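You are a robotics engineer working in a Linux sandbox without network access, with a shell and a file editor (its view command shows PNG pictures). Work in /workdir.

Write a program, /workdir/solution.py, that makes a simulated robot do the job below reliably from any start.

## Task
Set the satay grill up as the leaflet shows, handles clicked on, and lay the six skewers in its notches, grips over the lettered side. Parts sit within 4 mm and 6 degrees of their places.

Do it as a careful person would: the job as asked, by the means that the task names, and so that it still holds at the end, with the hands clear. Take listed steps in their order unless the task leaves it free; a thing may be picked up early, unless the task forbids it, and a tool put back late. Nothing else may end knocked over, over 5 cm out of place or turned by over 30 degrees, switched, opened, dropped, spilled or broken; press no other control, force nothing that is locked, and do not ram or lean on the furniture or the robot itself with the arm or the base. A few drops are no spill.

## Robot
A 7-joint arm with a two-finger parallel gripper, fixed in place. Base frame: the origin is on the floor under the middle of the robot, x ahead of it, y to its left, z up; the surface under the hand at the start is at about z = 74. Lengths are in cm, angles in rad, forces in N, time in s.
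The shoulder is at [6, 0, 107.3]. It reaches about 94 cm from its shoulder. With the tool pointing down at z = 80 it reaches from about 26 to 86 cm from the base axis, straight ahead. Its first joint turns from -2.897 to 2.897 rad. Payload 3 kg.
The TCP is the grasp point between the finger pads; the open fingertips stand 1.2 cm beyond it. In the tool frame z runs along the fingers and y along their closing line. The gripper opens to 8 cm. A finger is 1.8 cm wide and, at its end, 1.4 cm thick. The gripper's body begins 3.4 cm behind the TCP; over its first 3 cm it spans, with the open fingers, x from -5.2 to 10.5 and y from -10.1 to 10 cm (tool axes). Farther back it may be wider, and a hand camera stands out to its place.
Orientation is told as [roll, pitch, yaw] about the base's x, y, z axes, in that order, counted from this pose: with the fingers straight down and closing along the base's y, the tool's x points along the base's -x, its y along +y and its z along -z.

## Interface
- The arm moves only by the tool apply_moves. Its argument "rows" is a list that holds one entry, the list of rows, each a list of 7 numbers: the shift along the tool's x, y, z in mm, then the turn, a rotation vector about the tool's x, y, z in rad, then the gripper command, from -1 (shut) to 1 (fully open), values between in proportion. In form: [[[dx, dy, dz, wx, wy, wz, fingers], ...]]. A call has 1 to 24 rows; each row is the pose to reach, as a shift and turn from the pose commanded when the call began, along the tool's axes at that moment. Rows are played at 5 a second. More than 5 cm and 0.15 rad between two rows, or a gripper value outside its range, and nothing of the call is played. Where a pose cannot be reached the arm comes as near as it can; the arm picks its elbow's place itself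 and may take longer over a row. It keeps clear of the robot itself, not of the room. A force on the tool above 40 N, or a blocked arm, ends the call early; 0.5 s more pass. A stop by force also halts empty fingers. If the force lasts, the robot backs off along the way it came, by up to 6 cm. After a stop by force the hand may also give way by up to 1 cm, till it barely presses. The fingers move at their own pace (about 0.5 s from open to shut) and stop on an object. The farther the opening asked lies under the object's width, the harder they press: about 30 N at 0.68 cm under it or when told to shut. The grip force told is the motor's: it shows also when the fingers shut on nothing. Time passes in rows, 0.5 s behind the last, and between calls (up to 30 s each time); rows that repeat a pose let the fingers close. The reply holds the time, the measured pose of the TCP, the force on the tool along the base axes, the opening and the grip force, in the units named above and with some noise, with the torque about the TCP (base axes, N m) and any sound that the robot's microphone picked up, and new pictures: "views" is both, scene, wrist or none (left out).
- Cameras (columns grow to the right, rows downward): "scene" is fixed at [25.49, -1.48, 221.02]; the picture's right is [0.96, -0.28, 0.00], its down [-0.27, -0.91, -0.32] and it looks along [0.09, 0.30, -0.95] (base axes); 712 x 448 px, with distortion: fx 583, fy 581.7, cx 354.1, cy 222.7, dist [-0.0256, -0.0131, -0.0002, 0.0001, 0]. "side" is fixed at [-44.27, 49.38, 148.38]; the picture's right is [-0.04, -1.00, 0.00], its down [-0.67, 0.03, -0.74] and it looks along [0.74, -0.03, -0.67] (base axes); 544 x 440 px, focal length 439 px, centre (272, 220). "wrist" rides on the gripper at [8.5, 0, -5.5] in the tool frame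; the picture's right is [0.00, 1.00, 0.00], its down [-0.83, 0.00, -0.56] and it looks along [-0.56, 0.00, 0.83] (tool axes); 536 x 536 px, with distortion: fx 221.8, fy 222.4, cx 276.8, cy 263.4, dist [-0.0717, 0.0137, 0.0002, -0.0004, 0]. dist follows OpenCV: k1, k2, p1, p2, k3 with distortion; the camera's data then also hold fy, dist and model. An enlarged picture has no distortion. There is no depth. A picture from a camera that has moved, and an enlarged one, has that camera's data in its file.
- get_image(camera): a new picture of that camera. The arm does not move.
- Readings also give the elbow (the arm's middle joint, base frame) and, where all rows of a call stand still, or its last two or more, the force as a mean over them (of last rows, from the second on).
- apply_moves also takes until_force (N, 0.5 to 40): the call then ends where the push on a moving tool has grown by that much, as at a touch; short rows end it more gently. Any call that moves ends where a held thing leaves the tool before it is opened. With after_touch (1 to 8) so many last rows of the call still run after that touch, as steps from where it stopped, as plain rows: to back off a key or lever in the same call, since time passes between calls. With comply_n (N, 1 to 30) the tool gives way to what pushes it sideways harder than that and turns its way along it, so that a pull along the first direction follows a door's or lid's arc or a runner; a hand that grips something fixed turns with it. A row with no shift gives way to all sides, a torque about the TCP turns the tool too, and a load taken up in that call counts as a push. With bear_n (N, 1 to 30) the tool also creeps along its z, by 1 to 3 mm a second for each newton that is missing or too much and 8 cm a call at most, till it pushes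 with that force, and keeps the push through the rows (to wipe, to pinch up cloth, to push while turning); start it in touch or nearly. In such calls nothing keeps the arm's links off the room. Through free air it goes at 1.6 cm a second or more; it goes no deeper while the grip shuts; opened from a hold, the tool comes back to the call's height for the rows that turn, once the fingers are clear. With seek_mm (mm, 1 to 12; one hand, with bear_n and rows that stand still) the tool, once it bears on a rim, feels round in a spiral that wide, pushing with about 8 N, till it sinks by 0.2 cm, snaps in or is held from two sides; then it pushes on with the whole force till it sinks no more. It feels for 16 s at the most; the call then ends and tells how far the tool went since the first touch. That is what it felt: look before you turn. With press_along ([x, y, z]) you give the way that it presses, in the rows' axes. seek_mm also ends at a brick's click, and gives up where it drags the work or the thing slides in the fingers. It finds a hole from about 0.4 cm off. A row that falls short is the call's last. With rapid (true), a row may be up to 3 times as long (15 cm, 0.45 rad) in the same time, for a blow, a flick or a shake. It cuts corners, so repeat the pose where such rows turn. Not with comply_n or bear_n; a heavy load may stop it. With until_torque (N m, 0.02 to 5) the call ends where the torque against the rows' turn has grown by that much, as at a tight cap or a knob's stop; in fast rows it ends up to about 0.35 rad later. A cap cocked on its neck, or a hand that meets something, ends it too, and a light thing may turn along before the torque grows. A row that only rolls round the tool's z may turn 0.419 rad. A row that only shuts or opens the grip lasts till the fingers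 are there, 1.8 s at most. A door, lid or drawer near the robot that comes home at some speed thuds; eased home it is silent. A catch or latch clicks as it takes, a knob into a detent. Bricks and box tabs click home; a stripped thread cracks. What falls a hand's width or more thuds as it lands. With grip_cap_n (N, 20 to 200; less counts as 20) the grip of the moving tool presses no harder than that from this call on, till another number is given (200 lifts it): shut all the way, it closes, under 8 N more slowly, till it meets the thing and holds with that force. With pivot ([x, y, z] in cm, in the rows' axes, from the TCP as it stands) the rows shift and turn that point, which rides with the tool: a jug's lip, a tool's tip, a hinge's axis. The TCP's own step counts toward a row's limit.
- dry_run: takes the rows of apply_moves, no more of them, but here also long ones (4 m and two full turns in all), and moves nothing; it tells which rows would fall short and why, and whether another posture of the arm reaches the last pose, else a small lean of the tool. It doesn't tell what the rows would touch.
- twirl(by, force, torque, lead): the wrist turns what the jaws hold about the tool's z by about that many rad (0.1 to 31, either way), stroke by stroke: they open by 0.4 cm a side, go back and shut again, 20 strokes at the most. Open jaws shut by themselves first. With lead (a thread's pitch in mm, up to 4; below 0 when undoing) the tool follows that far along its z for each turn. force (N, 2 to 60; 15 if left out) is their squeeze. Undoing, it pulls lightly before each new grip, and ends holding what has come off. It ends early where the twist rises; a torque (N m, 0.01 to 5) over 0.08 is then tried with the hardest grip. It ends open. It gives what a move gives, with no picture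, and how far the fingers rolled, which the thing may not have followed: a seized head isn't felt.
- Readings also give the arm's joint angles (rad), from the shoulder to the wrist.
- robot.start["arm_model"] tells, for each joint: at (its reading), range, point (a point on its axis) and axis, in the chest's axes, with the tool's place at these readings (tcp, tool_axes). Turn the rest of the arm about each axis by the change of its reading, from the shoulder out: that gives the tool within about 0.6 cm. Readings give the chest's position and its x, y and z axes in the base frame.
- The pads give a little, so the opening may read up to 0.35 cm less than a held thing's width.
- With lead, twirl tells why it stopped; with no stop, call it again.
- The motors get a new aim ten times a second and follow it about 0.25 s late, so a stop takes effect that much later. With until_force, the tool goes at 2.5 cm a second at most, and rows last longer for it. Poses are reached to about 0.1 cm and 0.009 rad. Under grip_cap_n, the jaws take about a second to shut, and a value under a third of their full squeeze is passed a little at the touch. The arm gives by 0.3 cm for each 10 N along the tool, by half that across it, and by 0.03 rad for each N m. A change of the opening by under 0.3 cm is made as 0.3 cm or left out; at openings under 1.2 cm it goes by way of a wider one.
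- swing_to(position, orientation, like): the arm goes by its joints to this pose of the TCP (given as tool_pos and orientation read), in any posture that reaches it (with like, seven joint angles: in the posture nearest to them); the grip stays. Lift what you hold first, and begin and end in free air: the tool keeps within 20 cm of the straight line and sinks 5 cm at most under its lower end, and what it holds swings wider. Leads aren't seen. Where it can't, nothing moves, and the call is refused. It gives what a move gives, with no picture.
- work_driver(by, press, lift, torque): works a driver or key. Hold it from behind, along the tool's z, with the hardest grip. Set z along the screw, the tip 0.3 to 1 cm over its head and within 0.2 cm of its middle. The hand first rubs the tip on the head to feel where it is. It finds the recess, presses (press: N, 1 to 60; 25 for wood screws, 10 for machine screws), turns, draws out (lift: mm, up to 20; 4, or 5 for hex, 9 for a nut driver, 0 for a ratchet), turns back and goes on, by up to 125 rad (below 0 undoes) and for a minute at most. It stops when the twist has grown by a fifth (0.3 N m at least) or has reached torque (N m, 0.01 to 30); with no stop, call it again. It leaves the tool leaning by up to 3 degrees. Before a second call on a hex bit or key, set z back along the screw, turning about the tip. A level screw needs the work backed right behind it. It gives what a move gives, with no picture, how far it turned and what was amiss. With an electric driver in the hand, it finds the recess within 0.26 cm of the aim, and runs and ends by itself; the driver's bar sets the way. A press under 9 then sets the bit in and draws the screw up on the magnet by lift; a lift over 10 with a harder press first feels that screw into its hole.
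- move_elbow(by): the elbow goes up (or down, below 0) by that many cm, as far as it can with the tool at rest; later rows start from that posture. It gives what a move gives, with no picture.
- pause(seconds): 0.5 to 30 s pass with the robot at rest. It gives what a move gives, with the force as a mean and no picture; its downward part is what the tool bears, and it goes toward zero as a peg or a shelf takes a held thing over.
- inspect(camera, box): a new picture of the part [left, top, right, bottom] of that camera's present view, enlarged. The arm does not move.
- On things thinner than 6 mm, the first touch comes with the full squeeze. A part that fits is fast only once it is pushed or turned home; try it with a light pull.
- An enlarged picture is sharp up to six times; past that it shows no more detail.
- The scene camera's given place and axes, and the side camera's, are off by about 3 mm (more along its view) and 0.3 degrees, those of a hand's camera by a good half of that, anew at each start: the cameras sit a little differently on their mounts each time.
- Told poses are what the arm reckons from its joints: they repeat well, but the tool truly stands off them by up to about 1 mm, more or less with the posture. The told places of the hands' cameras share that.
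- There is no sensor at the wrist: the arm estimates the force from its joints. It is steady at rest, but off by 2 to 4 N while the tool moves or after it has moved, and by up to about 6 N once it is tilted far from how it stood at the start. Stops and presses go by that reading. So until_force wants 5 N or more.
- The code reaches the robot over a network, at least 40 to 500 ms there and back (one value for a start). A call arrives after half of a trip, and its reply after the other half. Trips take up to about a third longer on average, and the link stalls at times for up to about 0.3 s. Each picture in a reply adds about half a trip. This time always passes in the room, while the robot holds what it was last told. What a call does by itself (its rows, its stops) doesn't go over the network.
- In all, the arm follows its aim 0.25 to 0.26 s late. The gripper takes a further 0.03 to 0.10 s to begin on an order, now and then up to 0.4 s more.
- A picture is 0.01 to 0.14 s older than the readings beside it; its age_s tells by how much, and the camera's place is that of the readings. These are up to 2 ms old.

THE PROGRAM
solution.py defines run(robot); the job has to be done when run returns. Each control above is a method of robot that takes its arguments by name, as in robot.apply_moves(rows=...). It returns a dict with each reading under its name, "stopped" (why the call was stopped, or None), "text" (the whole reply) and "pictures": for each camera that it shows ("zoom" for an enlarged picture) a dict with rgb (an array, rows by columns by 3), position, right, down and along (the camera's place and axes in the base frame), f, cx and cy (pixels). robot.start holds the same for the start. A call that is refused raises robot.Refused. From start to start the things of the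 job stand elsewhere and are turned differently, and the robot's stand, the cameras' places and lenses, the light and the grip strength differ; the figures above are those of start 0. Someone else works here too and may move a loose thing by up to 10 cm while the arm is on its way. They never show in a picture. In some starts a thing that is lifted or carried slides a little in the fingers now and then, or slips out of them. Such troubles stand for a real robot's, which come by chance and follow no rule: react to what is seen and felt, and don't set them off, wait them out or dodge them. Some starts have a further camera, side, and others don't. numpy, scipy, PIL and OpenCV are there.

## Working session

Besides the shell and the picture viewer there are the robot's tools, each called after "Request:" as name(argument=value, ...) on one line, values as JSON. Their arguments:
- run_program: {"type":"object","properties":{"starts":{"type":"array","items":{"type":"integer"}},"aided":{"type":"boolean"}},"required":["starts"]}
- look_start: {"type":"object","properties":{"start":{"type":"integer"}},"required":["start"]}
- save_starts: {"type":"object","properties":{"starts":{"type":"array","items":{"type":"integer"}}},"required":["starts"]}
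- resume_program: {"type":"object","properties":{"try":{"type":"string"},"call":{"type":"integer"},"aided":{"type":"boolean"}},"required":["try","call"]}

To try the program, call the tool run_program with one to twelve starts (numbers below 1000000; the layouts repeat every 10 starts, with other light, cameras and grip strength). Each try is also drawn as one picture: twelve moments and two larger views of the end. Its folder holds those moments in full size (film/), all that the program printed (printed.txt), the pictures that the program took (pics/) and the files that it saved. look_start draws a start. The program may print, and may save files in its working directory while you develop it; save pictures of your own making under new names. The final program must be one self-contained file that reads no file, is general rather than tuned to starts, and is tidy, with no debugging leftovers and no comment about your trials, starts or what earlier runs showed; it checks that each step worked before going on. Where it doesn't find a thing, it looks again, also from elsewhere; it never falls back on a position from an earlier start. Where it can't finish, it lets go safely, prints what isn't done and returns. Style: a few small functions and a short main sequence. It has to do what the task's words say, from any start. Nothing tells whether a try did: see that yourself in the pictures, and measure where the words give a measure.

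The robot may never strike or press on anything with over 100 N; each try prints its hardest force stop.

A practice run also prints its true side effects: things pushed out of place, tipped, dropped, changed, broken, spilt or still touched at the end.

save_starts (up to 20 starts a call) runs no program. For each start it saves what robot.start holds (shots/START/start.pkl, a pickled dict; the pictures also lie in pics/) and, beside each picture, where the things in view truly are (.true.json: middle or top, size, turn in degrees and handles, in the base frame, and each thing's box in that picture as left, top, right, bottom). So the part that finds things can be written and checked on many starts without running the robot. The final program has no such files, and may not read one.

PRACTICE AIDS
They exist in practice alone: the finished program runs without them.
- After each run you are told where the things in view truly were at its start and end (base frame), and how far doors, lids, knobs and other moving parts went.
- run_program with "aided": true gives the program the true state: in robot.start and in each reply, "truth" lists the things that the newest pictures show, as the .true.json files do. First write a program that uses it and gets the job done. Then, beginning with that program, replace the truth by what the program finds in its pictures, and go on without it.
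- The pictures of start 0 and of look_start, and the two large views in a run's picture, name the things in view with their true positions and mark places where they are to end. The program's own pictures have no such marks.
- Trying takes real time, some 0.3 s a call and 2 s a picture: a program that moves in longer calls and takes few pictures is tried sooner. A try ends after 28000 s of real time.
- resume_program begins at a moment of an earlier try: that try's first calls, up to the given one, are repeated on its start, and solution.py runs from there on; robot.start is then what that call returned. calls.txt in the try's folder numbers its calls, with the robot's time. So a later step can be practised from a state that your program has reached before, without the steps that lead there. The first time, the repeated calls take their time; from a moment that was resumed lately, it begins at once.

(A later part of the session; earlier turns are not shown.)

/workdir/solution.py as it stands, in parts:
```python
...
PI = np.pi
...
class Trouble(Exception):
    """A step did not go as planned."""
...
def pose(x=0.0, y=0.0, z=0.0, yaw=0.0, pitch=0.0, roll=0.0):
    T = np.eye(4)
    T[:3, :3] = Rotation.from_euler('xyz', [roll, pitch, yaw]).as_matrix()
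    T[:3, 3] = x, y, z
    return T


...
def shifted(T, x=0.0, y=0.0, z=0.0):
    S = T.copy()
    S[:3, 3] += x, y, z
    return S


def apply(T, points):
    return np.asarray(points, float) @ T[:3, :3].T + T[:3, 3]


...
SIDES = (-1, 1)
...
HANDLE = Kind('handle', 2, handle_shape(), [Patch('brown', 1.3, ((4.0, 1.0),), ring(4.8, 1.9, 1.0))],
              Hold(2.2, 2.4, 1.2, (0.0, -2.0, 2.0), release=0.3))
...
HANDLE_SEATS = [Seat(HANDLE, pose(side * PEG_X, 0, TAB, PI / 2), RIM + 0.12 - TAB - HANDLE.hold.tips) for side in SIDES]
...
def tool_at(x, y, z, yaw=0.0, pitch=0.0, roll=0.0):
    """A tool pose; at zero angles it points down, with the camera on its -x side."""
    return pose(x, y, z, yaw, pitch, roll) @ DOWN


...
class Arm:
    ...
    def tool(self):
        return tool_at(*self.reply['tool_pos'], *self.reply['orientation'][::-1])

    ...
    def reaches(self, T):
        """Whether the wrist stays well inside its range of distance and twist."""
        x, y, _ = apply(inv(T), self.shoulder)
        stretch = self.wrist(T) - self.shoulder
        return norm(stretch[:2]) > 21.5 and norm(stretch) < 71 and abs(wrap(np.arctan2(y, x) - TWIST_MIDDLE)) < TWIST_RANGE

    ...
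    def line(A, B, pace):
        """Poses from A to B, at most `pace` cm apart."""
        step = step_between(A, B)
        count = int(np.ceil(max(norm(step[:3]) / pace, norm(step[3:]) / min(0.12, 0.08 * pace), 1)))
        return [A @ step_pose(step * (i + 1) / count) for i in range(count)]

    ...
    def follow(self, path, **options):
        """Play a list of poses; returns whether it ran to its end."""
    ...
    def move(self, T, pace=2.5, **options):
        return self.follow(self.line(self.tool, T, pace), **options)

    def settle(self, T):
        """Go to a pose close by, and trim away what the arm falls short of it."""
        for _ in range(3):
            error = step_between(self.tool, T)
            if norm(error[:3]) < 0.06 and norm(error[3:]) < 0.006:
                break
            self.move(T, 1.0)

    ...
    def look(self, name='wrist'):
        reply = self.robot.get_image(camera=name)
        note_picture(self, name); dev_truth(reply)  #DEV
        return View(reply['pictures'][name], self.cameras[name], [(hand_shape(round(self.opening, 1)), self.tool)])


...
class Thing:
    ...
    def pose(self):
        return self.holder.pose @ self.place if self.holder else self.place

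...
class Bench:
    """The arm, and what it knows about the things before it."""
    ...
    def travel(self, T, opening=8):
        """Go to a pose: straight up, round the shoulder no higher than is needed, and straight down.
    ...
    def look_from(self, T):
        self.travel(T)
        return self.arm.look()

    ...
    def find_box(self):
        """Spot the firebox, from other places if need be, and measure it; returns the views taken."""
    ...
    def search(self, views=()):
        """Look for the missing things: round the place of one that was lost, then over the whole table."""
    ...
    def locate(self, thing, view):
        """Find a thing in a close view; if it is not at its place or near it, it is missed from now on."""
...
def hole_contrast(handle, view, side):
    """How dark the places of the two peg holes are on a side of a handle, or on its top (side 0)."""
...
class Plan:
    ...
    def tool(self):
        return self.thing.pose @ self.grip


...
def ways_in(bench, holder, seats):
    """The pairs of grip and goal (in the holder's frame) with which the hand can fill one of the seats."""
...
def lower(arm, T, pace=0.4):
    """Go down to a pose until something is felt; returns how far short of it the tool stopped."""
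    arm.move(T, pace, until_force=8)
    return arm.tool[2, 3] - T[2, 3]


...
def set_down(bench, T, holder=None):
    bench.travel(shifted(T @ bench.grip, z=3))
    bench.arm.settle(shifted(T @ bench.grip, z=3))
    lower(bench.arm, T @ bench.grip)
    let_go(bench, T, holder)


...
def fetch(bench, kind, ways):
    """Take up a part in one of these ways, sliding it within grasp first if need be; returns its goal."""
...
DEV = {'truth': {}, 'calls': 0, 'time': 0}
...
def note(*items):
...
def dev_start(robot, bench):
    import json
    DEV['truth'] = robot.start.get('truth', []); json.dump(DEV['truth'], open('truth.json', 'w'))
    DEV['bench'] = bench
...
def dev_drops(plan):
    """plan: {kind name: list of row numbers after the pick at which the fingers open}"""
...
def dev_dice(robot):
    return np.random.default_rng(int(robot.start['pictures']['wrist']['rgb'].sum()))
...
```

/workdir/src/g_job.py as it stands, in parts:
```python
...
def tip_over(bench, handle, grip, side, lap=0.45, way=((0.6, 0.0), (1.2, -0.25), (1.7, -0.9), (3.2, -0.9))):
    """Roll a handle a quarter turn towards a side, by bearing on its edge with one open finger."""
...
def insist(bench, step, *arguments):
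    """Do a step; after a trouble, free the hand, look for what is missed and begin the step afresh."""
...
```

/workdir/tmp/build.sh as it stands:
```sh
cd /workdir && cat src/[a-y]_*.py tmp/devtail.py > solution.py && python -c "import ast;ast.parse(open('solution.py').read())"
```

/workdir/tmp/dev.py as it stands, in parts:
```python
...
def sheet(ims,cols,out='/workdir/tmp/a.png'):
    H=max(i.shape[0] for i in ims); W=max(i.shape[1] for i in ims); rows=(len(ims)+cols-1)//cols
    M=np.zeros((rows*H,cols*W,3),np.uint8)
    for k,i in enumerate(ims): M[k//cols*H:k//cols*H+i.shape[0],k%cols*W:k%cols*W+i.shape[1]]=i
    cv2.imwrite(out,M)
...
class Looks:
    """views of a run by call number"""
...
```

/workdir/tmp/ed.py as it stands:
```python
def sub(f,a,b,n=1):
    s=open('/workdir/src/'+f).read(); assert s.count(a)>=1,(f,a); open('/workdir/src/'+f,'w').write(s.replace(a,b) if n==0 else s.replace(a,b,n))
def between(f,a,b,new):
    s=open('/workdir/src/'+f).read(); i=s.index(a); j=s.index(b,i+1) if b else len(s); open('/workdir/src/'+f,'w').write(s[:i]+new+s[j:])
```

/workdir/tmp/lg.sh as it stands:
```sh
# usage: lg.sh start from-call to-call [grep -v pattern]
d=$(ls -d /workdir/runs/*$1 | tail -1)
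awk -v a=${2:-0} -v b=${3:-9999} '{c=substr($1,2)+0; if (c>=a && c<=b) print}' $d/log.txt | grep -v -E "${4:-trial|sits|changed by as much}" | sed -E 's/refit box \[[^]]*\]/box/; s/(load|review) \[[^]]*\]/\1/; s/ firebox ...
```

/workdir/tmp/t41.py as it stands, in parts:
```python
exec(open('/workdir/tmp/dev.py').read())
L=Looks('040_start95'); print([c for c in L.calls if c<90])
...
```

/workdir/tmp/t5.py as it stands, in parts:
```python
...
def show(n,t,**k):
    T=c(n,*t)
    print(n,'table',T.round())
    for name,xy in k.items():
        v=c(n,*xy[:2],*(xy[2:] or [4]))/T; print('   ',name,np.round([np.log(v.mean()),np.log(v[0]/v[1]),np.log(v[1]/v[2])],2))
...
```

```bash
cd /workdir; cat > tmp/x5.py <<'EOF'
def run(robot):
    bench = Bench(robot); dev_start(robot, bench); arm = bench.arm; dice = dev_dice(robot)
    bench.search(bench.find_box())
    fetch(bench, HANDLE, ways_in(bench, bench.box, HANDLE_SEATS[:1])); handle = bench.held
    grip = shifted(bench.grip, x=-bench.grip[0, 3]); set_down(bench, handle.pose)
    for side, lap in ((1, 0.45), (-1, 0.7), (1, 1.0)):
        bench.locate(handle, bench.look_from(handle.pose @ pose(0, 0, 6) @ grip))
        opening = 5.0
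        edge = handle.pose @ pose(0, side * (1.15 - lap - opening / 2), 1.1) @ grip
        bench.travel(shifted(edge, z=1), opening); arm.settle(shifted(edge, z=1))
        lower(arm, shifted(edge, z=-0.7), 0.1); T = arm.tool; note('FELT', side, lap, arm.tool[2, 3] - edge[2, 3])
        for y, z in ((0, -0.25), (0.4, -0.25), (0.8, -0.3), (1.3, -0.5), (1.8, -0.9), (3.2, -0.9)):
            arm.move(shifted(T, *handle.pose[:3, :3] @ [0, side * y, z]), 0.2)
            F = np.array(arm.reply['force']) @ handle.pose[:3, :3]; arm.look()
            t = min((t for t in DEV['truth'] if 'handle' in t['name']), key=lambda t: norm(np.array(t['centre']) - T[:3, 3]))
            note('step', y, z, F, (arm.tool - T)[:3, 3] @ handle.pose[:3, :3], t['tilt'], apply(inv(handle.pose), t['centre']))
EOF
sh tmp/build.sh; cat tmp/x5.py >> solution.py
```

```text
(no output)
```

Request:
run_program(starts=[95], aided=true)

```text
start 95: the program ran to its end; ended at 139 s after 99 calls; force stops 1, the hardest at 40 N; side effects: none; picture: runs/043_start95/film.png
truly, at the start (base frame, cm): grill firebox middle [47.7, 41.4, 79.1], turned -40.0 degrees; fire grate middle [31.5, 60.9, 76.2], turned 46.0 degrees; charcoal log middle [5.0, 70.5, 75.7], turned -13.0 degrees; charcoal log middle [19.4, 74.0, 75.7], turned -112.0 degrees; charcoal log middle [51.3, 59.7, 75.7], turned -41.0 degrees; charcoal log middle [44.1, 78.2, 75.7], turned -141.0 degrees; notched rail middle [33.6, 29.8, 76.3], turned -44.0 degrees; notched rail middle [36.6, 33.0, 76.3], turned -44.0 degrees; shrimp skewer middle [60.2, 1.9, 75.5], turned 45.0 degrees; vegetable skewer middle [74.5, 16.4, 75.6], turned 45.0 degrees; shrimp skewer middle [63.8, 5.5, 75.5], turned 45.0 degrees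; shrimp skewer middle [67.3, 9.2, 75.5], turned 45.0 degrees; vegetable skewer middle [82.7, 22.6, 75.4], turned -103.0 degrees; shrimp skewer middle [70.9, 12.8, 75.5], turned 45.0 degrees; grill handle middle [9.2, 56.0, 75.2], turned 76.0 degrees; grill handle middle [18.1, 43.9, 75.2], turned 54.0 degrees
truly, at the end (base frame, cm): grill firebox middle [47.7, 41.4, 79.1], turned -40.0 degrees; fire grate middle [31.5, 60.9, 76.2], turned 46.0 degrees; charcoal log middle [5.0, 70.5, 75.7], turned -13.0 degrees; charcoal log middle [19.4, 74.0, 75.7], turned -112.0 degrees; charcoal log middle [51.3, 59.7, 75.7], turned -41.0 degrees; charcoal log middle [44.1, 78.2, 75.7], turned -141.0 degrees; notched rail middle [33.6, 29.8, 76.3], turned -44.0 degrees; notched rail middle [36.6, 33.0, 76.3], turned -44.0 degrees; shrimp skewer middle [60.2, 1.9, 75.5], turned 45.0 degrees; vegetable skewer middle [74.5, 16.4, 75.6], turned 45.0 degrees; shrimp skewer middle [63.8, 5.5, 75.5], turned 45.0 degrees; shrimp skewer middle [67.3, 9.2, 75.5], turned 45.0 degrees; vegetable skewer middle [82.7, 22.6, 75.4], turned -103.0 degrees; shrimp skewer middle [70.9, 12.8, 75.5], turned 45.0 degrees; grill handle middle [9.2, 56.0, 75.2], turned 76.0 degrees; grill handle middle [17.7, 43.3, 75.1], turned 27.0 degrees
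```

```bash
cd /workdir; grep -E "step|FELT|TROUB" runs/043_start95/log.txt; cat > tmp/t42.py <<'EOF'
exec(open('/workdir/tmp/dev.py').read())
L=Looks(sys.argv[1]); ims=[]
for c in L.calls[-int(sys.argv[2]):]:
    v=L[c]; im=(255*(v.picture['rgb'][:,:,::-1]/255.)**0.6).astype(np.uint8)[170:420,150:400]
    cv2.putText(im,f'{c}',(5,20),0,0.6,(0,255,255),2); ims.append(im)
sheet(ims,7)
EOF
python tmp/t42.py 043_start95 21
```

```text
[47 94s] FELT 1 0.450 0.084
[49 95s] step 0 -0.250 [-0.45 1.28 8.4] [-0. -0.01 -0.03] 0 [0.02 -0.13 1.15]
[51 96s] step 0.400 -0.250 [-0.38 -0.52 10.6] [0.02 0.31 -0.07] 8 [0.07 0.15 1.25]
[53 98s] step 0.800 -0.300 [-0.03 3.58 15.3] [0.03 0.89 -0.15] 23 [0.11 0.43 1.45]
[55 99s] step 1.300 -0.500 [0.2 -0.1 0.8] [-0.08 1.29 -1.09] 90 [-0.02 -1.77 1.05]
[57 100s] step 1.800 -0.900 [-0.43 -0.93 1.] [0.04 1.87 -0.88] 90 [-0.07 -1.19 1.05]
[59 102s] step 3.200 -0.900 [0.38 -1.71 1.2] [0.01 3.1 -0.89] 90 [-0.1 0.03 1.05]
[66 111s] FELT -1 0.700 -0.102
[68 112s] step 0 -0.250 [1.71 -0.46 3.9] [-0.04 0.03 -0.02] 90 [-0. 0.06 1.05]
[70 113s] step 0.400 -0.250 [-0.49 1.77 14.7] [0.06 -0.4 -0.03] 81 [0.1 -0.24 1.25]
[72 115s] step 0.800 -0.300 [0.62 -1.89 17.6] [0.08 -0.97 -0.03] 67 [0.12 -0.6 1.45]
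[74 116s] step 1.300 -0.500 [2.18 0.26 0.7] [-0.07 -1.13 -1.27] 0 [-0.08 -0. 1.15]
[76 117s] step 1.800 -0.900 [1.82 0.24 0.6] [0.01 -1.74 -0.91] 0 [-0.08 -0. 1.15]
[78 120s] step 3.200 -0.900 [2.16 0.62 1.3] [0.01 -3.21 -0.89] 0 [-0.08 -0. 1.15]
[87 130s] FELT 1 1.000 0.094
[89 131s] step 0 -0.250 [1.67 -0.84 5.] [-0. -0.01 -0.01] 0 [-0.03 -0.1 1.15]
[91 132s] step 0.400 -0.250 [0.41 -3.62 11.9] [-0.01 0.24 -0.02] 3 [-0.01 0.04 1.15]
[93 133s] step 0.800 -0.300 [0.1 -2.46 19.4] [0.04 0.74 -0.02] 12 [0.01 0.18 1.35]
[95 135s] step 1.300 -0.500 [1.54 -1.97 3.1] [0.05 1.61 -0.36] 83 [0.02 0.32 1.25]
[97 136s] step 1.800 -0.900 [0.67 -0.36 -0.5] [-0.08 1.73 -1.85] 90 [0.02 0.32 1.05]
[99 139s] step 3.200 -0.900 [0.92 0.6 0.3] [0. 3.2 -0.84] 90 [0.02 0.32 1.05]
```

View /workdir/tmp/a.png

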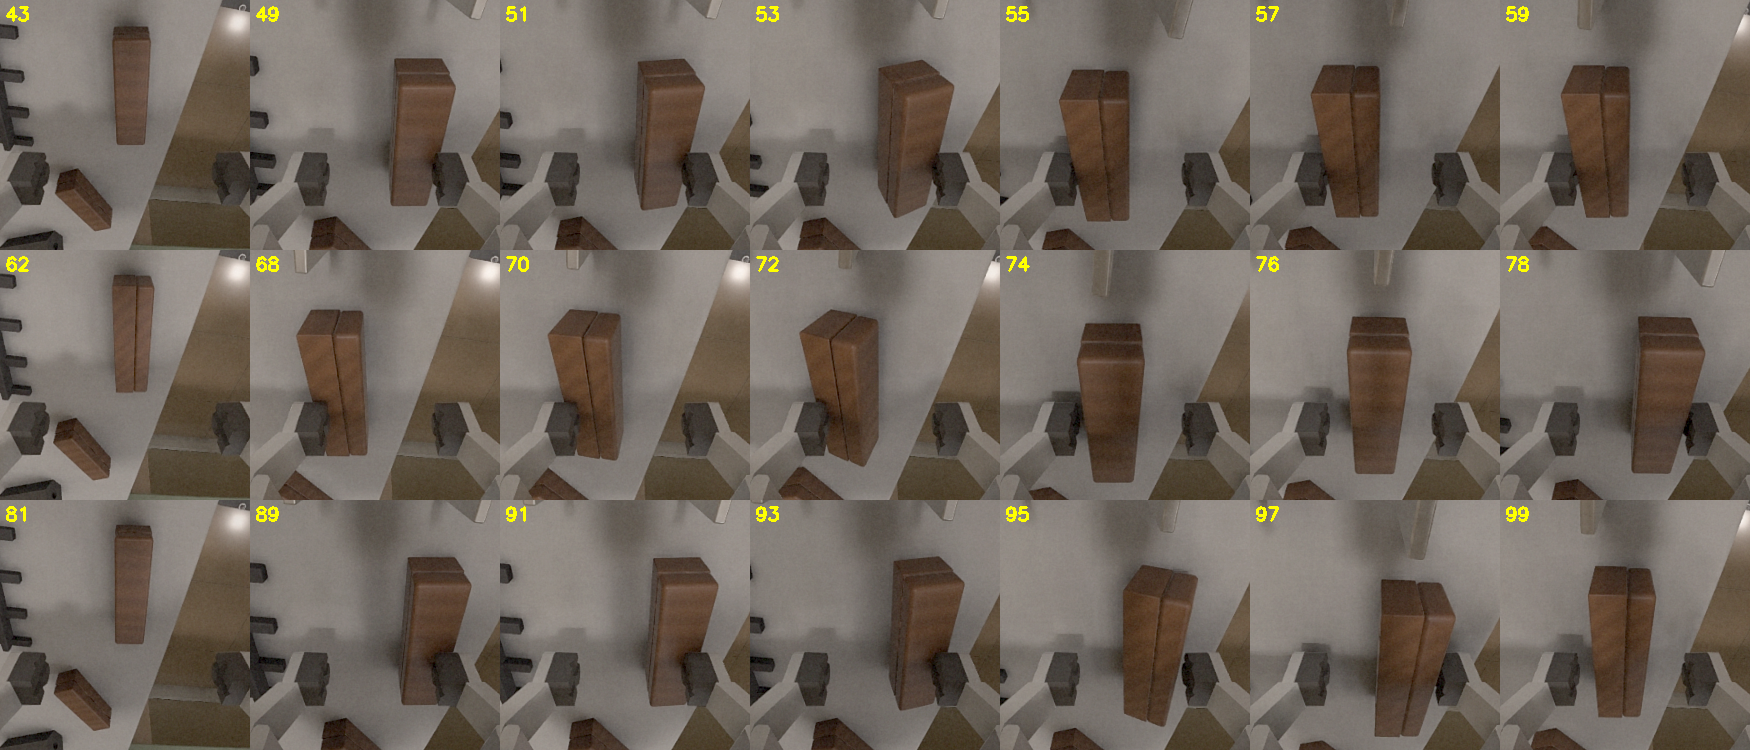

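```bash
cd /workdir; python - <<'EOF'
exec(open('/workdir/tmp/ed.py').read())
between('g_job.py','def tip_over','def set_upright','''def tip_over(bench, handle, grip, side):
    """Roll a handle a quarter turn towards a side, by bearing on that edge with one open finger and drawing it outwards."""
    arm, opening = bench.arm, 5.4
    edge = handle.pose @ pose(0, side * (0.5 - opening / 2), 1.1) @ grip
    bench.travel(shifted(edge, z=1), opening)
    arm.settle(shifted(edge, z=1))
    if not 0.2 < lower(arm, shifted(edge, z=-0.7), 0.1) < 1.2:
        raise Trouble('the edge of the handle was not felt')
    note('felt', arm.tool[2, 3] - edge[2, 3], arm.reply['force'])  #DEV
    path = [shifted(arm.tool, *handle.pose[:3, :3] @ [0, side * y, -z]) for y, z in ((0, 0), (0, 0.35), (1.0, 0.45), (2.0, 0.75))]
    arm.follow([T for A, B in zip(path, path[1:]) for T in arm.line(A, B, 0.15)])


''')
EOF
cat > tmp/x5.py <<'EOF'
def run(robot):
    bench = Bench(robot); dev_start(robot, bench); arm = bench.arm; dice = dev_dice(robot)
    bench.search(bench.find_box())
    fetch(bench, HANDLE, ways_in(bench, bench.box, HANDLE_SEATS[:1])); handle = bench.held
    grip = shifted(bench.grip, x=-bench.grip[0, 3]); set_down(bench, handle.pose)
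    way = int(dice.choice(SIDES))
    for turn in (way, -way, -way, -way, way, way, way, way, way, way, 0):
        try:
            for side in SIDES:
                view = bench.look_from(handle.pose @ pose(0, 10 * side, 9) @ grip)
                bench.locate(handle, view)
                note('holes', side, *(hole_contrast(handle.pose, view, face) for face in (side, 0)))
            if turn: note('TIP', turn); tip_over(bench, handle, grip, turn)
        except Trouble as t: note('TROUBLE', t); bench.search()
EOF
sh tmp/build.sh; cat tmp/x5.py >> solution.py
cat > tmp/tips.sh <<'EOF'
for d in /workdir/runs/$1_start*; do echo == ${d##*/}; W=150 sh /workdir/tmp/lg.sh ${d##*/} 38 999 "trial|sits|refit box|changed by as|felt" | sed -E 's/ s=.*err=\[[^]]*\]//; s/^\[[0-9]+\] //; s/ handle$//; s/locate \[([^ ]+ [^ ]+) [^ ]+ ([^ ]+) [^]]*\]/@\1/; s/holes/h/' | tr '\n' ';' | sed 's/TIP/\nTIP/g' | cut -c1-260; echo; done
EOF
```

```text
(no output)
```

Request:
run_program(starts=[22,33,44], aided=true)

```text
start 22: the program ran to its end; ended at 278 s after 158 calls; force stops 0; side effects: none; picture: runs/044_start22/film.png
truly, at the start (base frame, cm): grill firebox middle [46.8, 34.4, 79.1], turned -51.0 degrees; fire grate middle [28.2, 53.8, 76.2], turned 49.0 degrees; charcoal log middle [5.3, 55.6, 75.7], turned -61.0 degrees; charcoal log middle [43.1, 79.4, 75.7], turned -140.0 degrees; charcoal log middle [37.4, 74.4, 75.7], turned -138.0 degrees; charcoal log middle [58.0, 48.3, 75.7], turned 3.0 degrees; notched rail middle [37.1, 17.5, 76.3], turned -50.0 degrees; notched rail middle [40.4, 20.3, 76.3], turned -50.0 degrees; shrimp skewer middle [58.3, -5.4, 75.1], turned -142.0 degrees; vegetable skewer middle [75.6, 11.9, 75.6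], turned 40.0 degrees; shrimp skewer middle [63.8, 2.1, 75.5], turned 40.0 degrees; shrimp skewer middle [67.7, 5.4, 75.5], turned 40.0 degrees; vegetable skewer middle [72.2, 37.4, 74.8], turned -136.0 degrees; shrimp skewer middle [71.7, 8.7, 75.5], turned 40.0 degrees; grill handle middle [16.0, 39.3, 75.2], turned 79.0 degrees; grill handle middle [17.9, 60.5, 75.2], turned 118.0 degrees
truly, at the end (base frame, cm): grill firebox middle [46.8, 34.4, 79.1], turned -51.0 degrees; fire grate middle [28.2, 53.8, 76.2], turned 49.0 degrees; charcoal log middle [5.3, 55.6, 75.7], turned -61.0 degrees; charcoal log middle [43.1, 79.4, 75.7], turned -140.0 degrees; charcoal log middle [37.4, 74.4, 75.7], turned -138.0 degrees; charcoal log middle [58.0, 48.3, 75.7], turned 3.0 degrees; notched rail middle [37.1, 17.5, 76.3], turned -50.0 degrees; notched rail middle [40.4, 20.3, 76.3], turned -50.0 degrees; shrimp skewer middle [58.3, -5.4, 75.1], turned -142.0 degrees; vegetable skewer middle [75.6, 11.9, 75.6], turned 40.0 degrees; shrimp skewer middle [63.8, 2.1, 75.5], turned 40.0 degrees; shrimp skewer middle [67.7, 5.4, 75.5], turned 40.0 degrees; vegetable skewer middle [72.2, 37.4, 74.8], turned -136.0 degrees; shrimp skewer middle [71.7, 8.7, 75.5], turned 40.0 degrees; grill handle middle [16.6, 41.9, 75.5], turned 78.0 degrees; grill handle middle [17.9, 60.5, 75.2], turned 118.0 degrees

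start 33: the program ran to its end; ended at 289 s after 154 calls; force stops 0; side effects: none; picture: runs/044_start33/film.png
truly, at the start (base frame, cm): grill firebox middle [52.0, 14.6, 79.1], turned -92.0 degrees; fire grate middle [53.0, 41.7, 76.2], turned 0.0 degrees; charcoal log middle [44.6, 60.5, 75.7], turned -143.0 degrees; charcoal log middle [71.4, 31.9, 75.7], turned 77.0 degrees; charcoal log middle [56.3, 57.8, 75.7], turned -175.0 degrees; charcoal log middle [66.7, 57.7, 75.7], turned 74.0 degrees; notched rail middle [35.3, 18.3, 76.3], turned -91.0 degrees; notched rail middle [39.7, 18.2, 76.3], turned -91.0 degrees; shrimp skewer middle [36.0, -12.8, 75.5], turned 2.0 degrees; vegetable skewer middle [69.2, 13.7, 74.8], turned -163.0 degrees; shrimp skewer middle [42.3, -18.3, 75.5], turned -3.0 degrees; shrimp skewer middle [47.4, -18.5, 75.5], turned -3.0 degrees; vegetable skewer middle [60.3, -21.4, 75.6], turned 2.0 degrees; shrimp skewer middle [52.5, -18.7, 75.5], turned -3.0 degrees; grill handle middle [34.5, 48.6, 75.2], turned -21.0 degrees; grill handle middle [33.1, 63.1, 75.2], turned 53.0 degrees
truly, at the end (base frame, cm): grill firebox middle [52.0, 14.6, 79.1], turned -92.0 degrees; fire grate middle [53.0, 41.7, 76.2], turned 0.0 degrees; charcoal log middle [44.6, 60.5, 75.7], turned -143.0 degrees; charcoal log middle [71.4, 31.9, 75.7], turned 77.0 degrees; charcoal log middle [56.3, 57.8, 75.7], turned -175.0 degrees; charcoal log middle [66.7, 57.7, 75.7], turned 74.0 degrees; notched rail middle [35.3, 18.3, 76.3], turned -91.0 degrees; notched rail middle [39.7, 18.2, 76.3], turned -91.0 degrees; shrimp skewer middle [36.0, -12.8, 75.5], turned 2.0 degrees; vegetable skewer middle [69.2, 13.7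, 74.8], turned -163.0 degrees; shrimp skewer middle [42.3, -18.3, 75.5], turned -3.0 degrees; shrimp skewer middle [47.4, -18.5, 75.5], turned -3.0 degrees; vegetable skewer middle [60.3, -21.4, 75.6], turned 2.0 degrees; shrimp skewer middle [52.5, -18.7, 75.5], turned -3.0 degrees; grill handle middle [37.0, 41.3, 75.4], turned 163.0 degrees; grill handle middle [33.1, 63.1, 75.2], turned 53.0 degrees

start 44: the program ran to its end; ended at 135 s after 72 calls; force stops 0; side effects: none; picture: runs/044_start44/film.png
truly, at the start (base frame, cm): grill firebox middle [58.7, 22.5, 79.1], turned -41.0 degrees; fire grate middle [37.7, 39.0, 76.2], turned 48.0 degrees; charcoal log middle [16.9, 55.0, 75.7], turned -80.0 degrees; charcoal log middle [42.0, 71.8, 75.7], turned -67.0 degrees; charcoal log middle [33.5, 63.1, 75.7], turned 123.0 degrees; charcoal log middle [29.2, 50.2, 75.7], turned -68.0 degrees; notched rail middle [42.2, 8.3, 76.3], turned -49.0 degrees; notched rail middle [45.5, 11.2, 76.3], turned -49.0 degrees; shrimp skewer middle [61.3, -14.3, 75.2], turned -135.0 degrees; vegetable skewer middle [82.6, -1.9, 75.6], turned 45.0 degrees; shrimp skewer middle [71.8, -12.7, 75.5], turned 45.0 degrees; shrimp skewer middle [75.4, -9.1, 75.5], turned 45.0 degrees; vegetable skewer middle [86.2, 1.7, 75.6], turned 45.0 degrees; shrimp skewer middle [79.0, -5.5, 75.5], turned 45.0 degrees; grill handle middle [13.9, 40.1, 75.2], turned -78.0 degrees; grill handle middle [25.9, 24.2, 75.2], turned -106.0 degrees
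truly, at the end (base frame, cm): grill firebox middle [58.7, 22.5, 79.1], turned -41.0 degrees; fire grate middle [37.7, 39.0, 76.2], turned 48.0 degrees; charcoal log middle [16.9, 55.0, 75.7], turned -80.0 degrees; charcoal log middle [42.0, 71.8, 75.7], turned -67.0 degrees; charcoal log middle [33.5, 63.1, 75.7], turned 123.0 degrees; charcoal log middle [29.2, 50.2, 75.7], turned -68.0 degrees; notched rail middle [42.2, 8.3, 76.3], turned -49.0 degrees; notched rail middle [45.5, 11.2, 76.3], turned -49.0 degrees; shrimp skewer middle [61.3, -14.3, 75.2], turned -135.0 degrees; vegetable skewer middle [82.6, -1.9, 75.6], turned 45.0 degrees; shrimp skewer middle [71.8, -12.7, 75.5], turned 45.0 degrees; shrimp skewer middle [75.4, -9.1, 75.5], turned 45.0 degrees; vegetable skewer middle [86.2, 1.7, 75.6], turned 45.0 degrees; shrimp skewer middle [79.0, -5.5, 75.5], turned 45.0 degrees; grill handle middle [13.9, 40.1, 75.2], turned -78.0 degrees; grill handle middle [25.9, 24.3, 75.2], turned -106.0 degrees
```

```bash
cd /workdir; sh tmp/tips.sh 044
```

```text
== 044_start22
@16.02 39.25;h -1 0.006 -0.013;@16.01 39.35;h 1 0.034 0.059;
TIP -1;@16.15 39.76 tilt=90;h -1 -0.017 0.023;@16.11 39.79 tilt=90;h 1 0.922 0.073;
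TIP 1;@15.87 38.8;h -1 0.071 -0.018;@15.87 38.94;h 1 0.028 0.076;
TIP 1;@15.83 38.2 tilt=90;h -1 1.504 0.066;@15.84 38.24 tilt=90;h 1 0.012 0.110;
TIP 1;@15.67 37.34 tilt=180;h -1 0.012 2.407;@15.75 37.65 tilt=180;h 1 0.063 1.523;
TIP -1;@15.9 38.18 tilt=90;h -1 1.381 0.008;@15.91 38.21 tilt=90;h 1 0.052 0.117;
TIP -1;@15.97 38.85;h -1 0.109 -0.007;@15.96 38.99;h 1 0.045 0.082;
TIP -1;@16.11 39.56 tilt=90;h -1 -0.013 0.054;@16.11 39.6 tilt=90;h 1 0.910 0.071;
TIP -1;@16.17 40.26 tilt=180;h -1 -0.018 2.219;@16.23 40.52 tilt=180;h 1 0.045 1.458;
TIP -1;@16.47 41.22 tilt=90;h -1 1.322 0.032;@16.48 41.26 tilt=90;h 1 0.067 0.089;
TIP -1;@16.41 41.76 tilt=20;h -1 0.026 0.072;@16.5 42.04 tilt=20;TROUBLE the handle is not where it was;finds handle [(np.float64(0.99), 0.83, 298), (np.float64(0.53), 0.15, 77), (np.float64(0.51), 0.13, 168), (np.float64(0.44), 0.31, 88), (np.floa;seen [16.54

== 044_start33
@34.4 48.63;h -1 0.087 -0.048;@34.56 48.53;h 1 0.120 0.046;
TIP -1;@35.19 48.34 tilt=90;h -1 0.040 0.125;@35.27 48.3 tilt=90;h 1 1.129 0.061;
TIP 1;@34.54 48.66;h -1 0.088 -0.023;@34.7 48.59;h 1 0.098 0.051;
TIP 1;@34.69 48.45 tilt=90;h -1 1.081 0.040;@34.74 48.41 tilt=90;h 1 0.075 0.132;
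TIP 1;@33.73 48.79 tilt=180;h -1 0.050 2.386;@33.99 48.72 tilt=180;h 1 0.077 1.435;
TIP -1;@33.63 42.78 tilt=180;h -1 0.070 2.405;@33.89 42.8 tilt=180;h 1 0.085 1.372;
TIP -1;@34.37 42.58 tilt=90;h -1 0.952 0.135;@34.37 42.55 tilt=90;h 1 0.057 0.147;
TIP -1;@34.91 42.3;h -1 0.078 -0.011;@35.03 42.25;h 1 0.063 0.064;
TIP -1;@35.78 41.99 tilt=90;h -1 -0.025 0.157;@35.79 41.98 tilt=90;h 1 0.977 0.066;
TIP -1;@36.33 41.74 tilt=90;h -1 0.077 2.183;@36.56 41.66 tilt=90;h 1 0.050 1.710;
TIP -1;@37.08 41.51 tilt=105;h -1 0.776 0.025;@37.34 41.36 tilt=105;h 1 0.042 0.048;

== 044_start44
@25.8 24.21;h -1 0.164 -0.037;reply at [25.68 19.93 85.42 -16.08 -0.29 -179.6] off [1.11 -5.86 0.08 0.01 0. -0.] F [1.5, 0.0, 0.1];TROUBLE the arm was stopped on its way (None);@25.8 24.21;h -1 0.139 0.002;reply at [25.57 19.9 85.45 -16.31 -0.17 180.] off [1.0
```

```bash
cd /workdir; python - <<'EOF'
exec(open('/workdir/tmp/ed.py').read())
between('g_job.py','def set_upright','# ---------------------------------------------------------------- the job','''def holes_towards(bench, handle, side):
    """Look at a handle from one side; returns how clearly its holes show on that side or on top."""
    poses = [handle.pose @ tool_at(0, 0, 12, turn - side * PI / 2) @ pose(2) for turn in (0, 0.6, -0.6)]
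    view = bench.look_from(max(poses, key=bench.arm.reaches))
    bench.locate(handle, view)
    note('holes', side, *(hole_contrast(handle.pose, view, face) for face in (side, 0)))  #DEV
    return max(hole_contrast(handle.pose, view, face) for face in (side, 0))


def set_upright(bench, handle):
    """Put the held handle down where it was first seen, and tip it until no holes show."""
    grip = shifted(bench.grip, x=-bench.grip[0, 3])
    set_down(bench, max((handle.home, handle.home @ pose(yaw=PI)), key=lambda T: bench.arm.reaches(T @ grip)))
    for _ in range(5):
        contrast, side = max((holes_towards(bench, handle, side), side) for side in SIDES)
        if contrast < 0.5:
            handle.was_lost = False
            return
        note('TIP', side)  #DEV
        tip_over(bench, handle, grip, side)
    raise Trouble('a handle does not come upright')


''')
EOF
cat > tmp/x6.py <<'EOF'
def run(robot):
    bench = Bench(robot); dev_start(robot, bench); dice = dev_dice(robot)
    dev_drops({'handle': [int(dice.choice([2, 3, 3, 5, 7])), 99, 99, int(dice.choice([2, 3, 3, 5, 7]))]})
    bench.search(bench.find_box())
    follow = Arm.follow
    try:
        insist(bench, fill, HANDLE_SEATS)
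    except Trouble as t: note('STOPPED', t)
    note('END', [(t['centre'][2], t['tilt']) for t in robot.get_image(camera='scene')['truth'] if 'handle' in t['name']])
EOF
python - <<'EOF'
s=open('/workdir/tmp/x6.py').read()
s=s.replace("""    dev_drops({'handle': [int(dice.choice([2, 3, 3, 5, 7])), 99, 99, int(dice.choice([2, 3, 3, 5, 7]))]})
""","""    plan = {'handle': []}; dev_drops(plan); global pick; real = pick; seen = set()
    def pick(bench, p):
        real(bench, p); plan['handle'][:] = [] if p.thing in seen else [int(dice.choice([2, 3, 4, 6, 8]))]; seen.add(p.thing)
""")
open('/workdir/tmp/x6.py','w').write(s)
EOF
sh tmp/build.sh; cat tmp/x6.py >> solution.py
```

```text
(no output)
```

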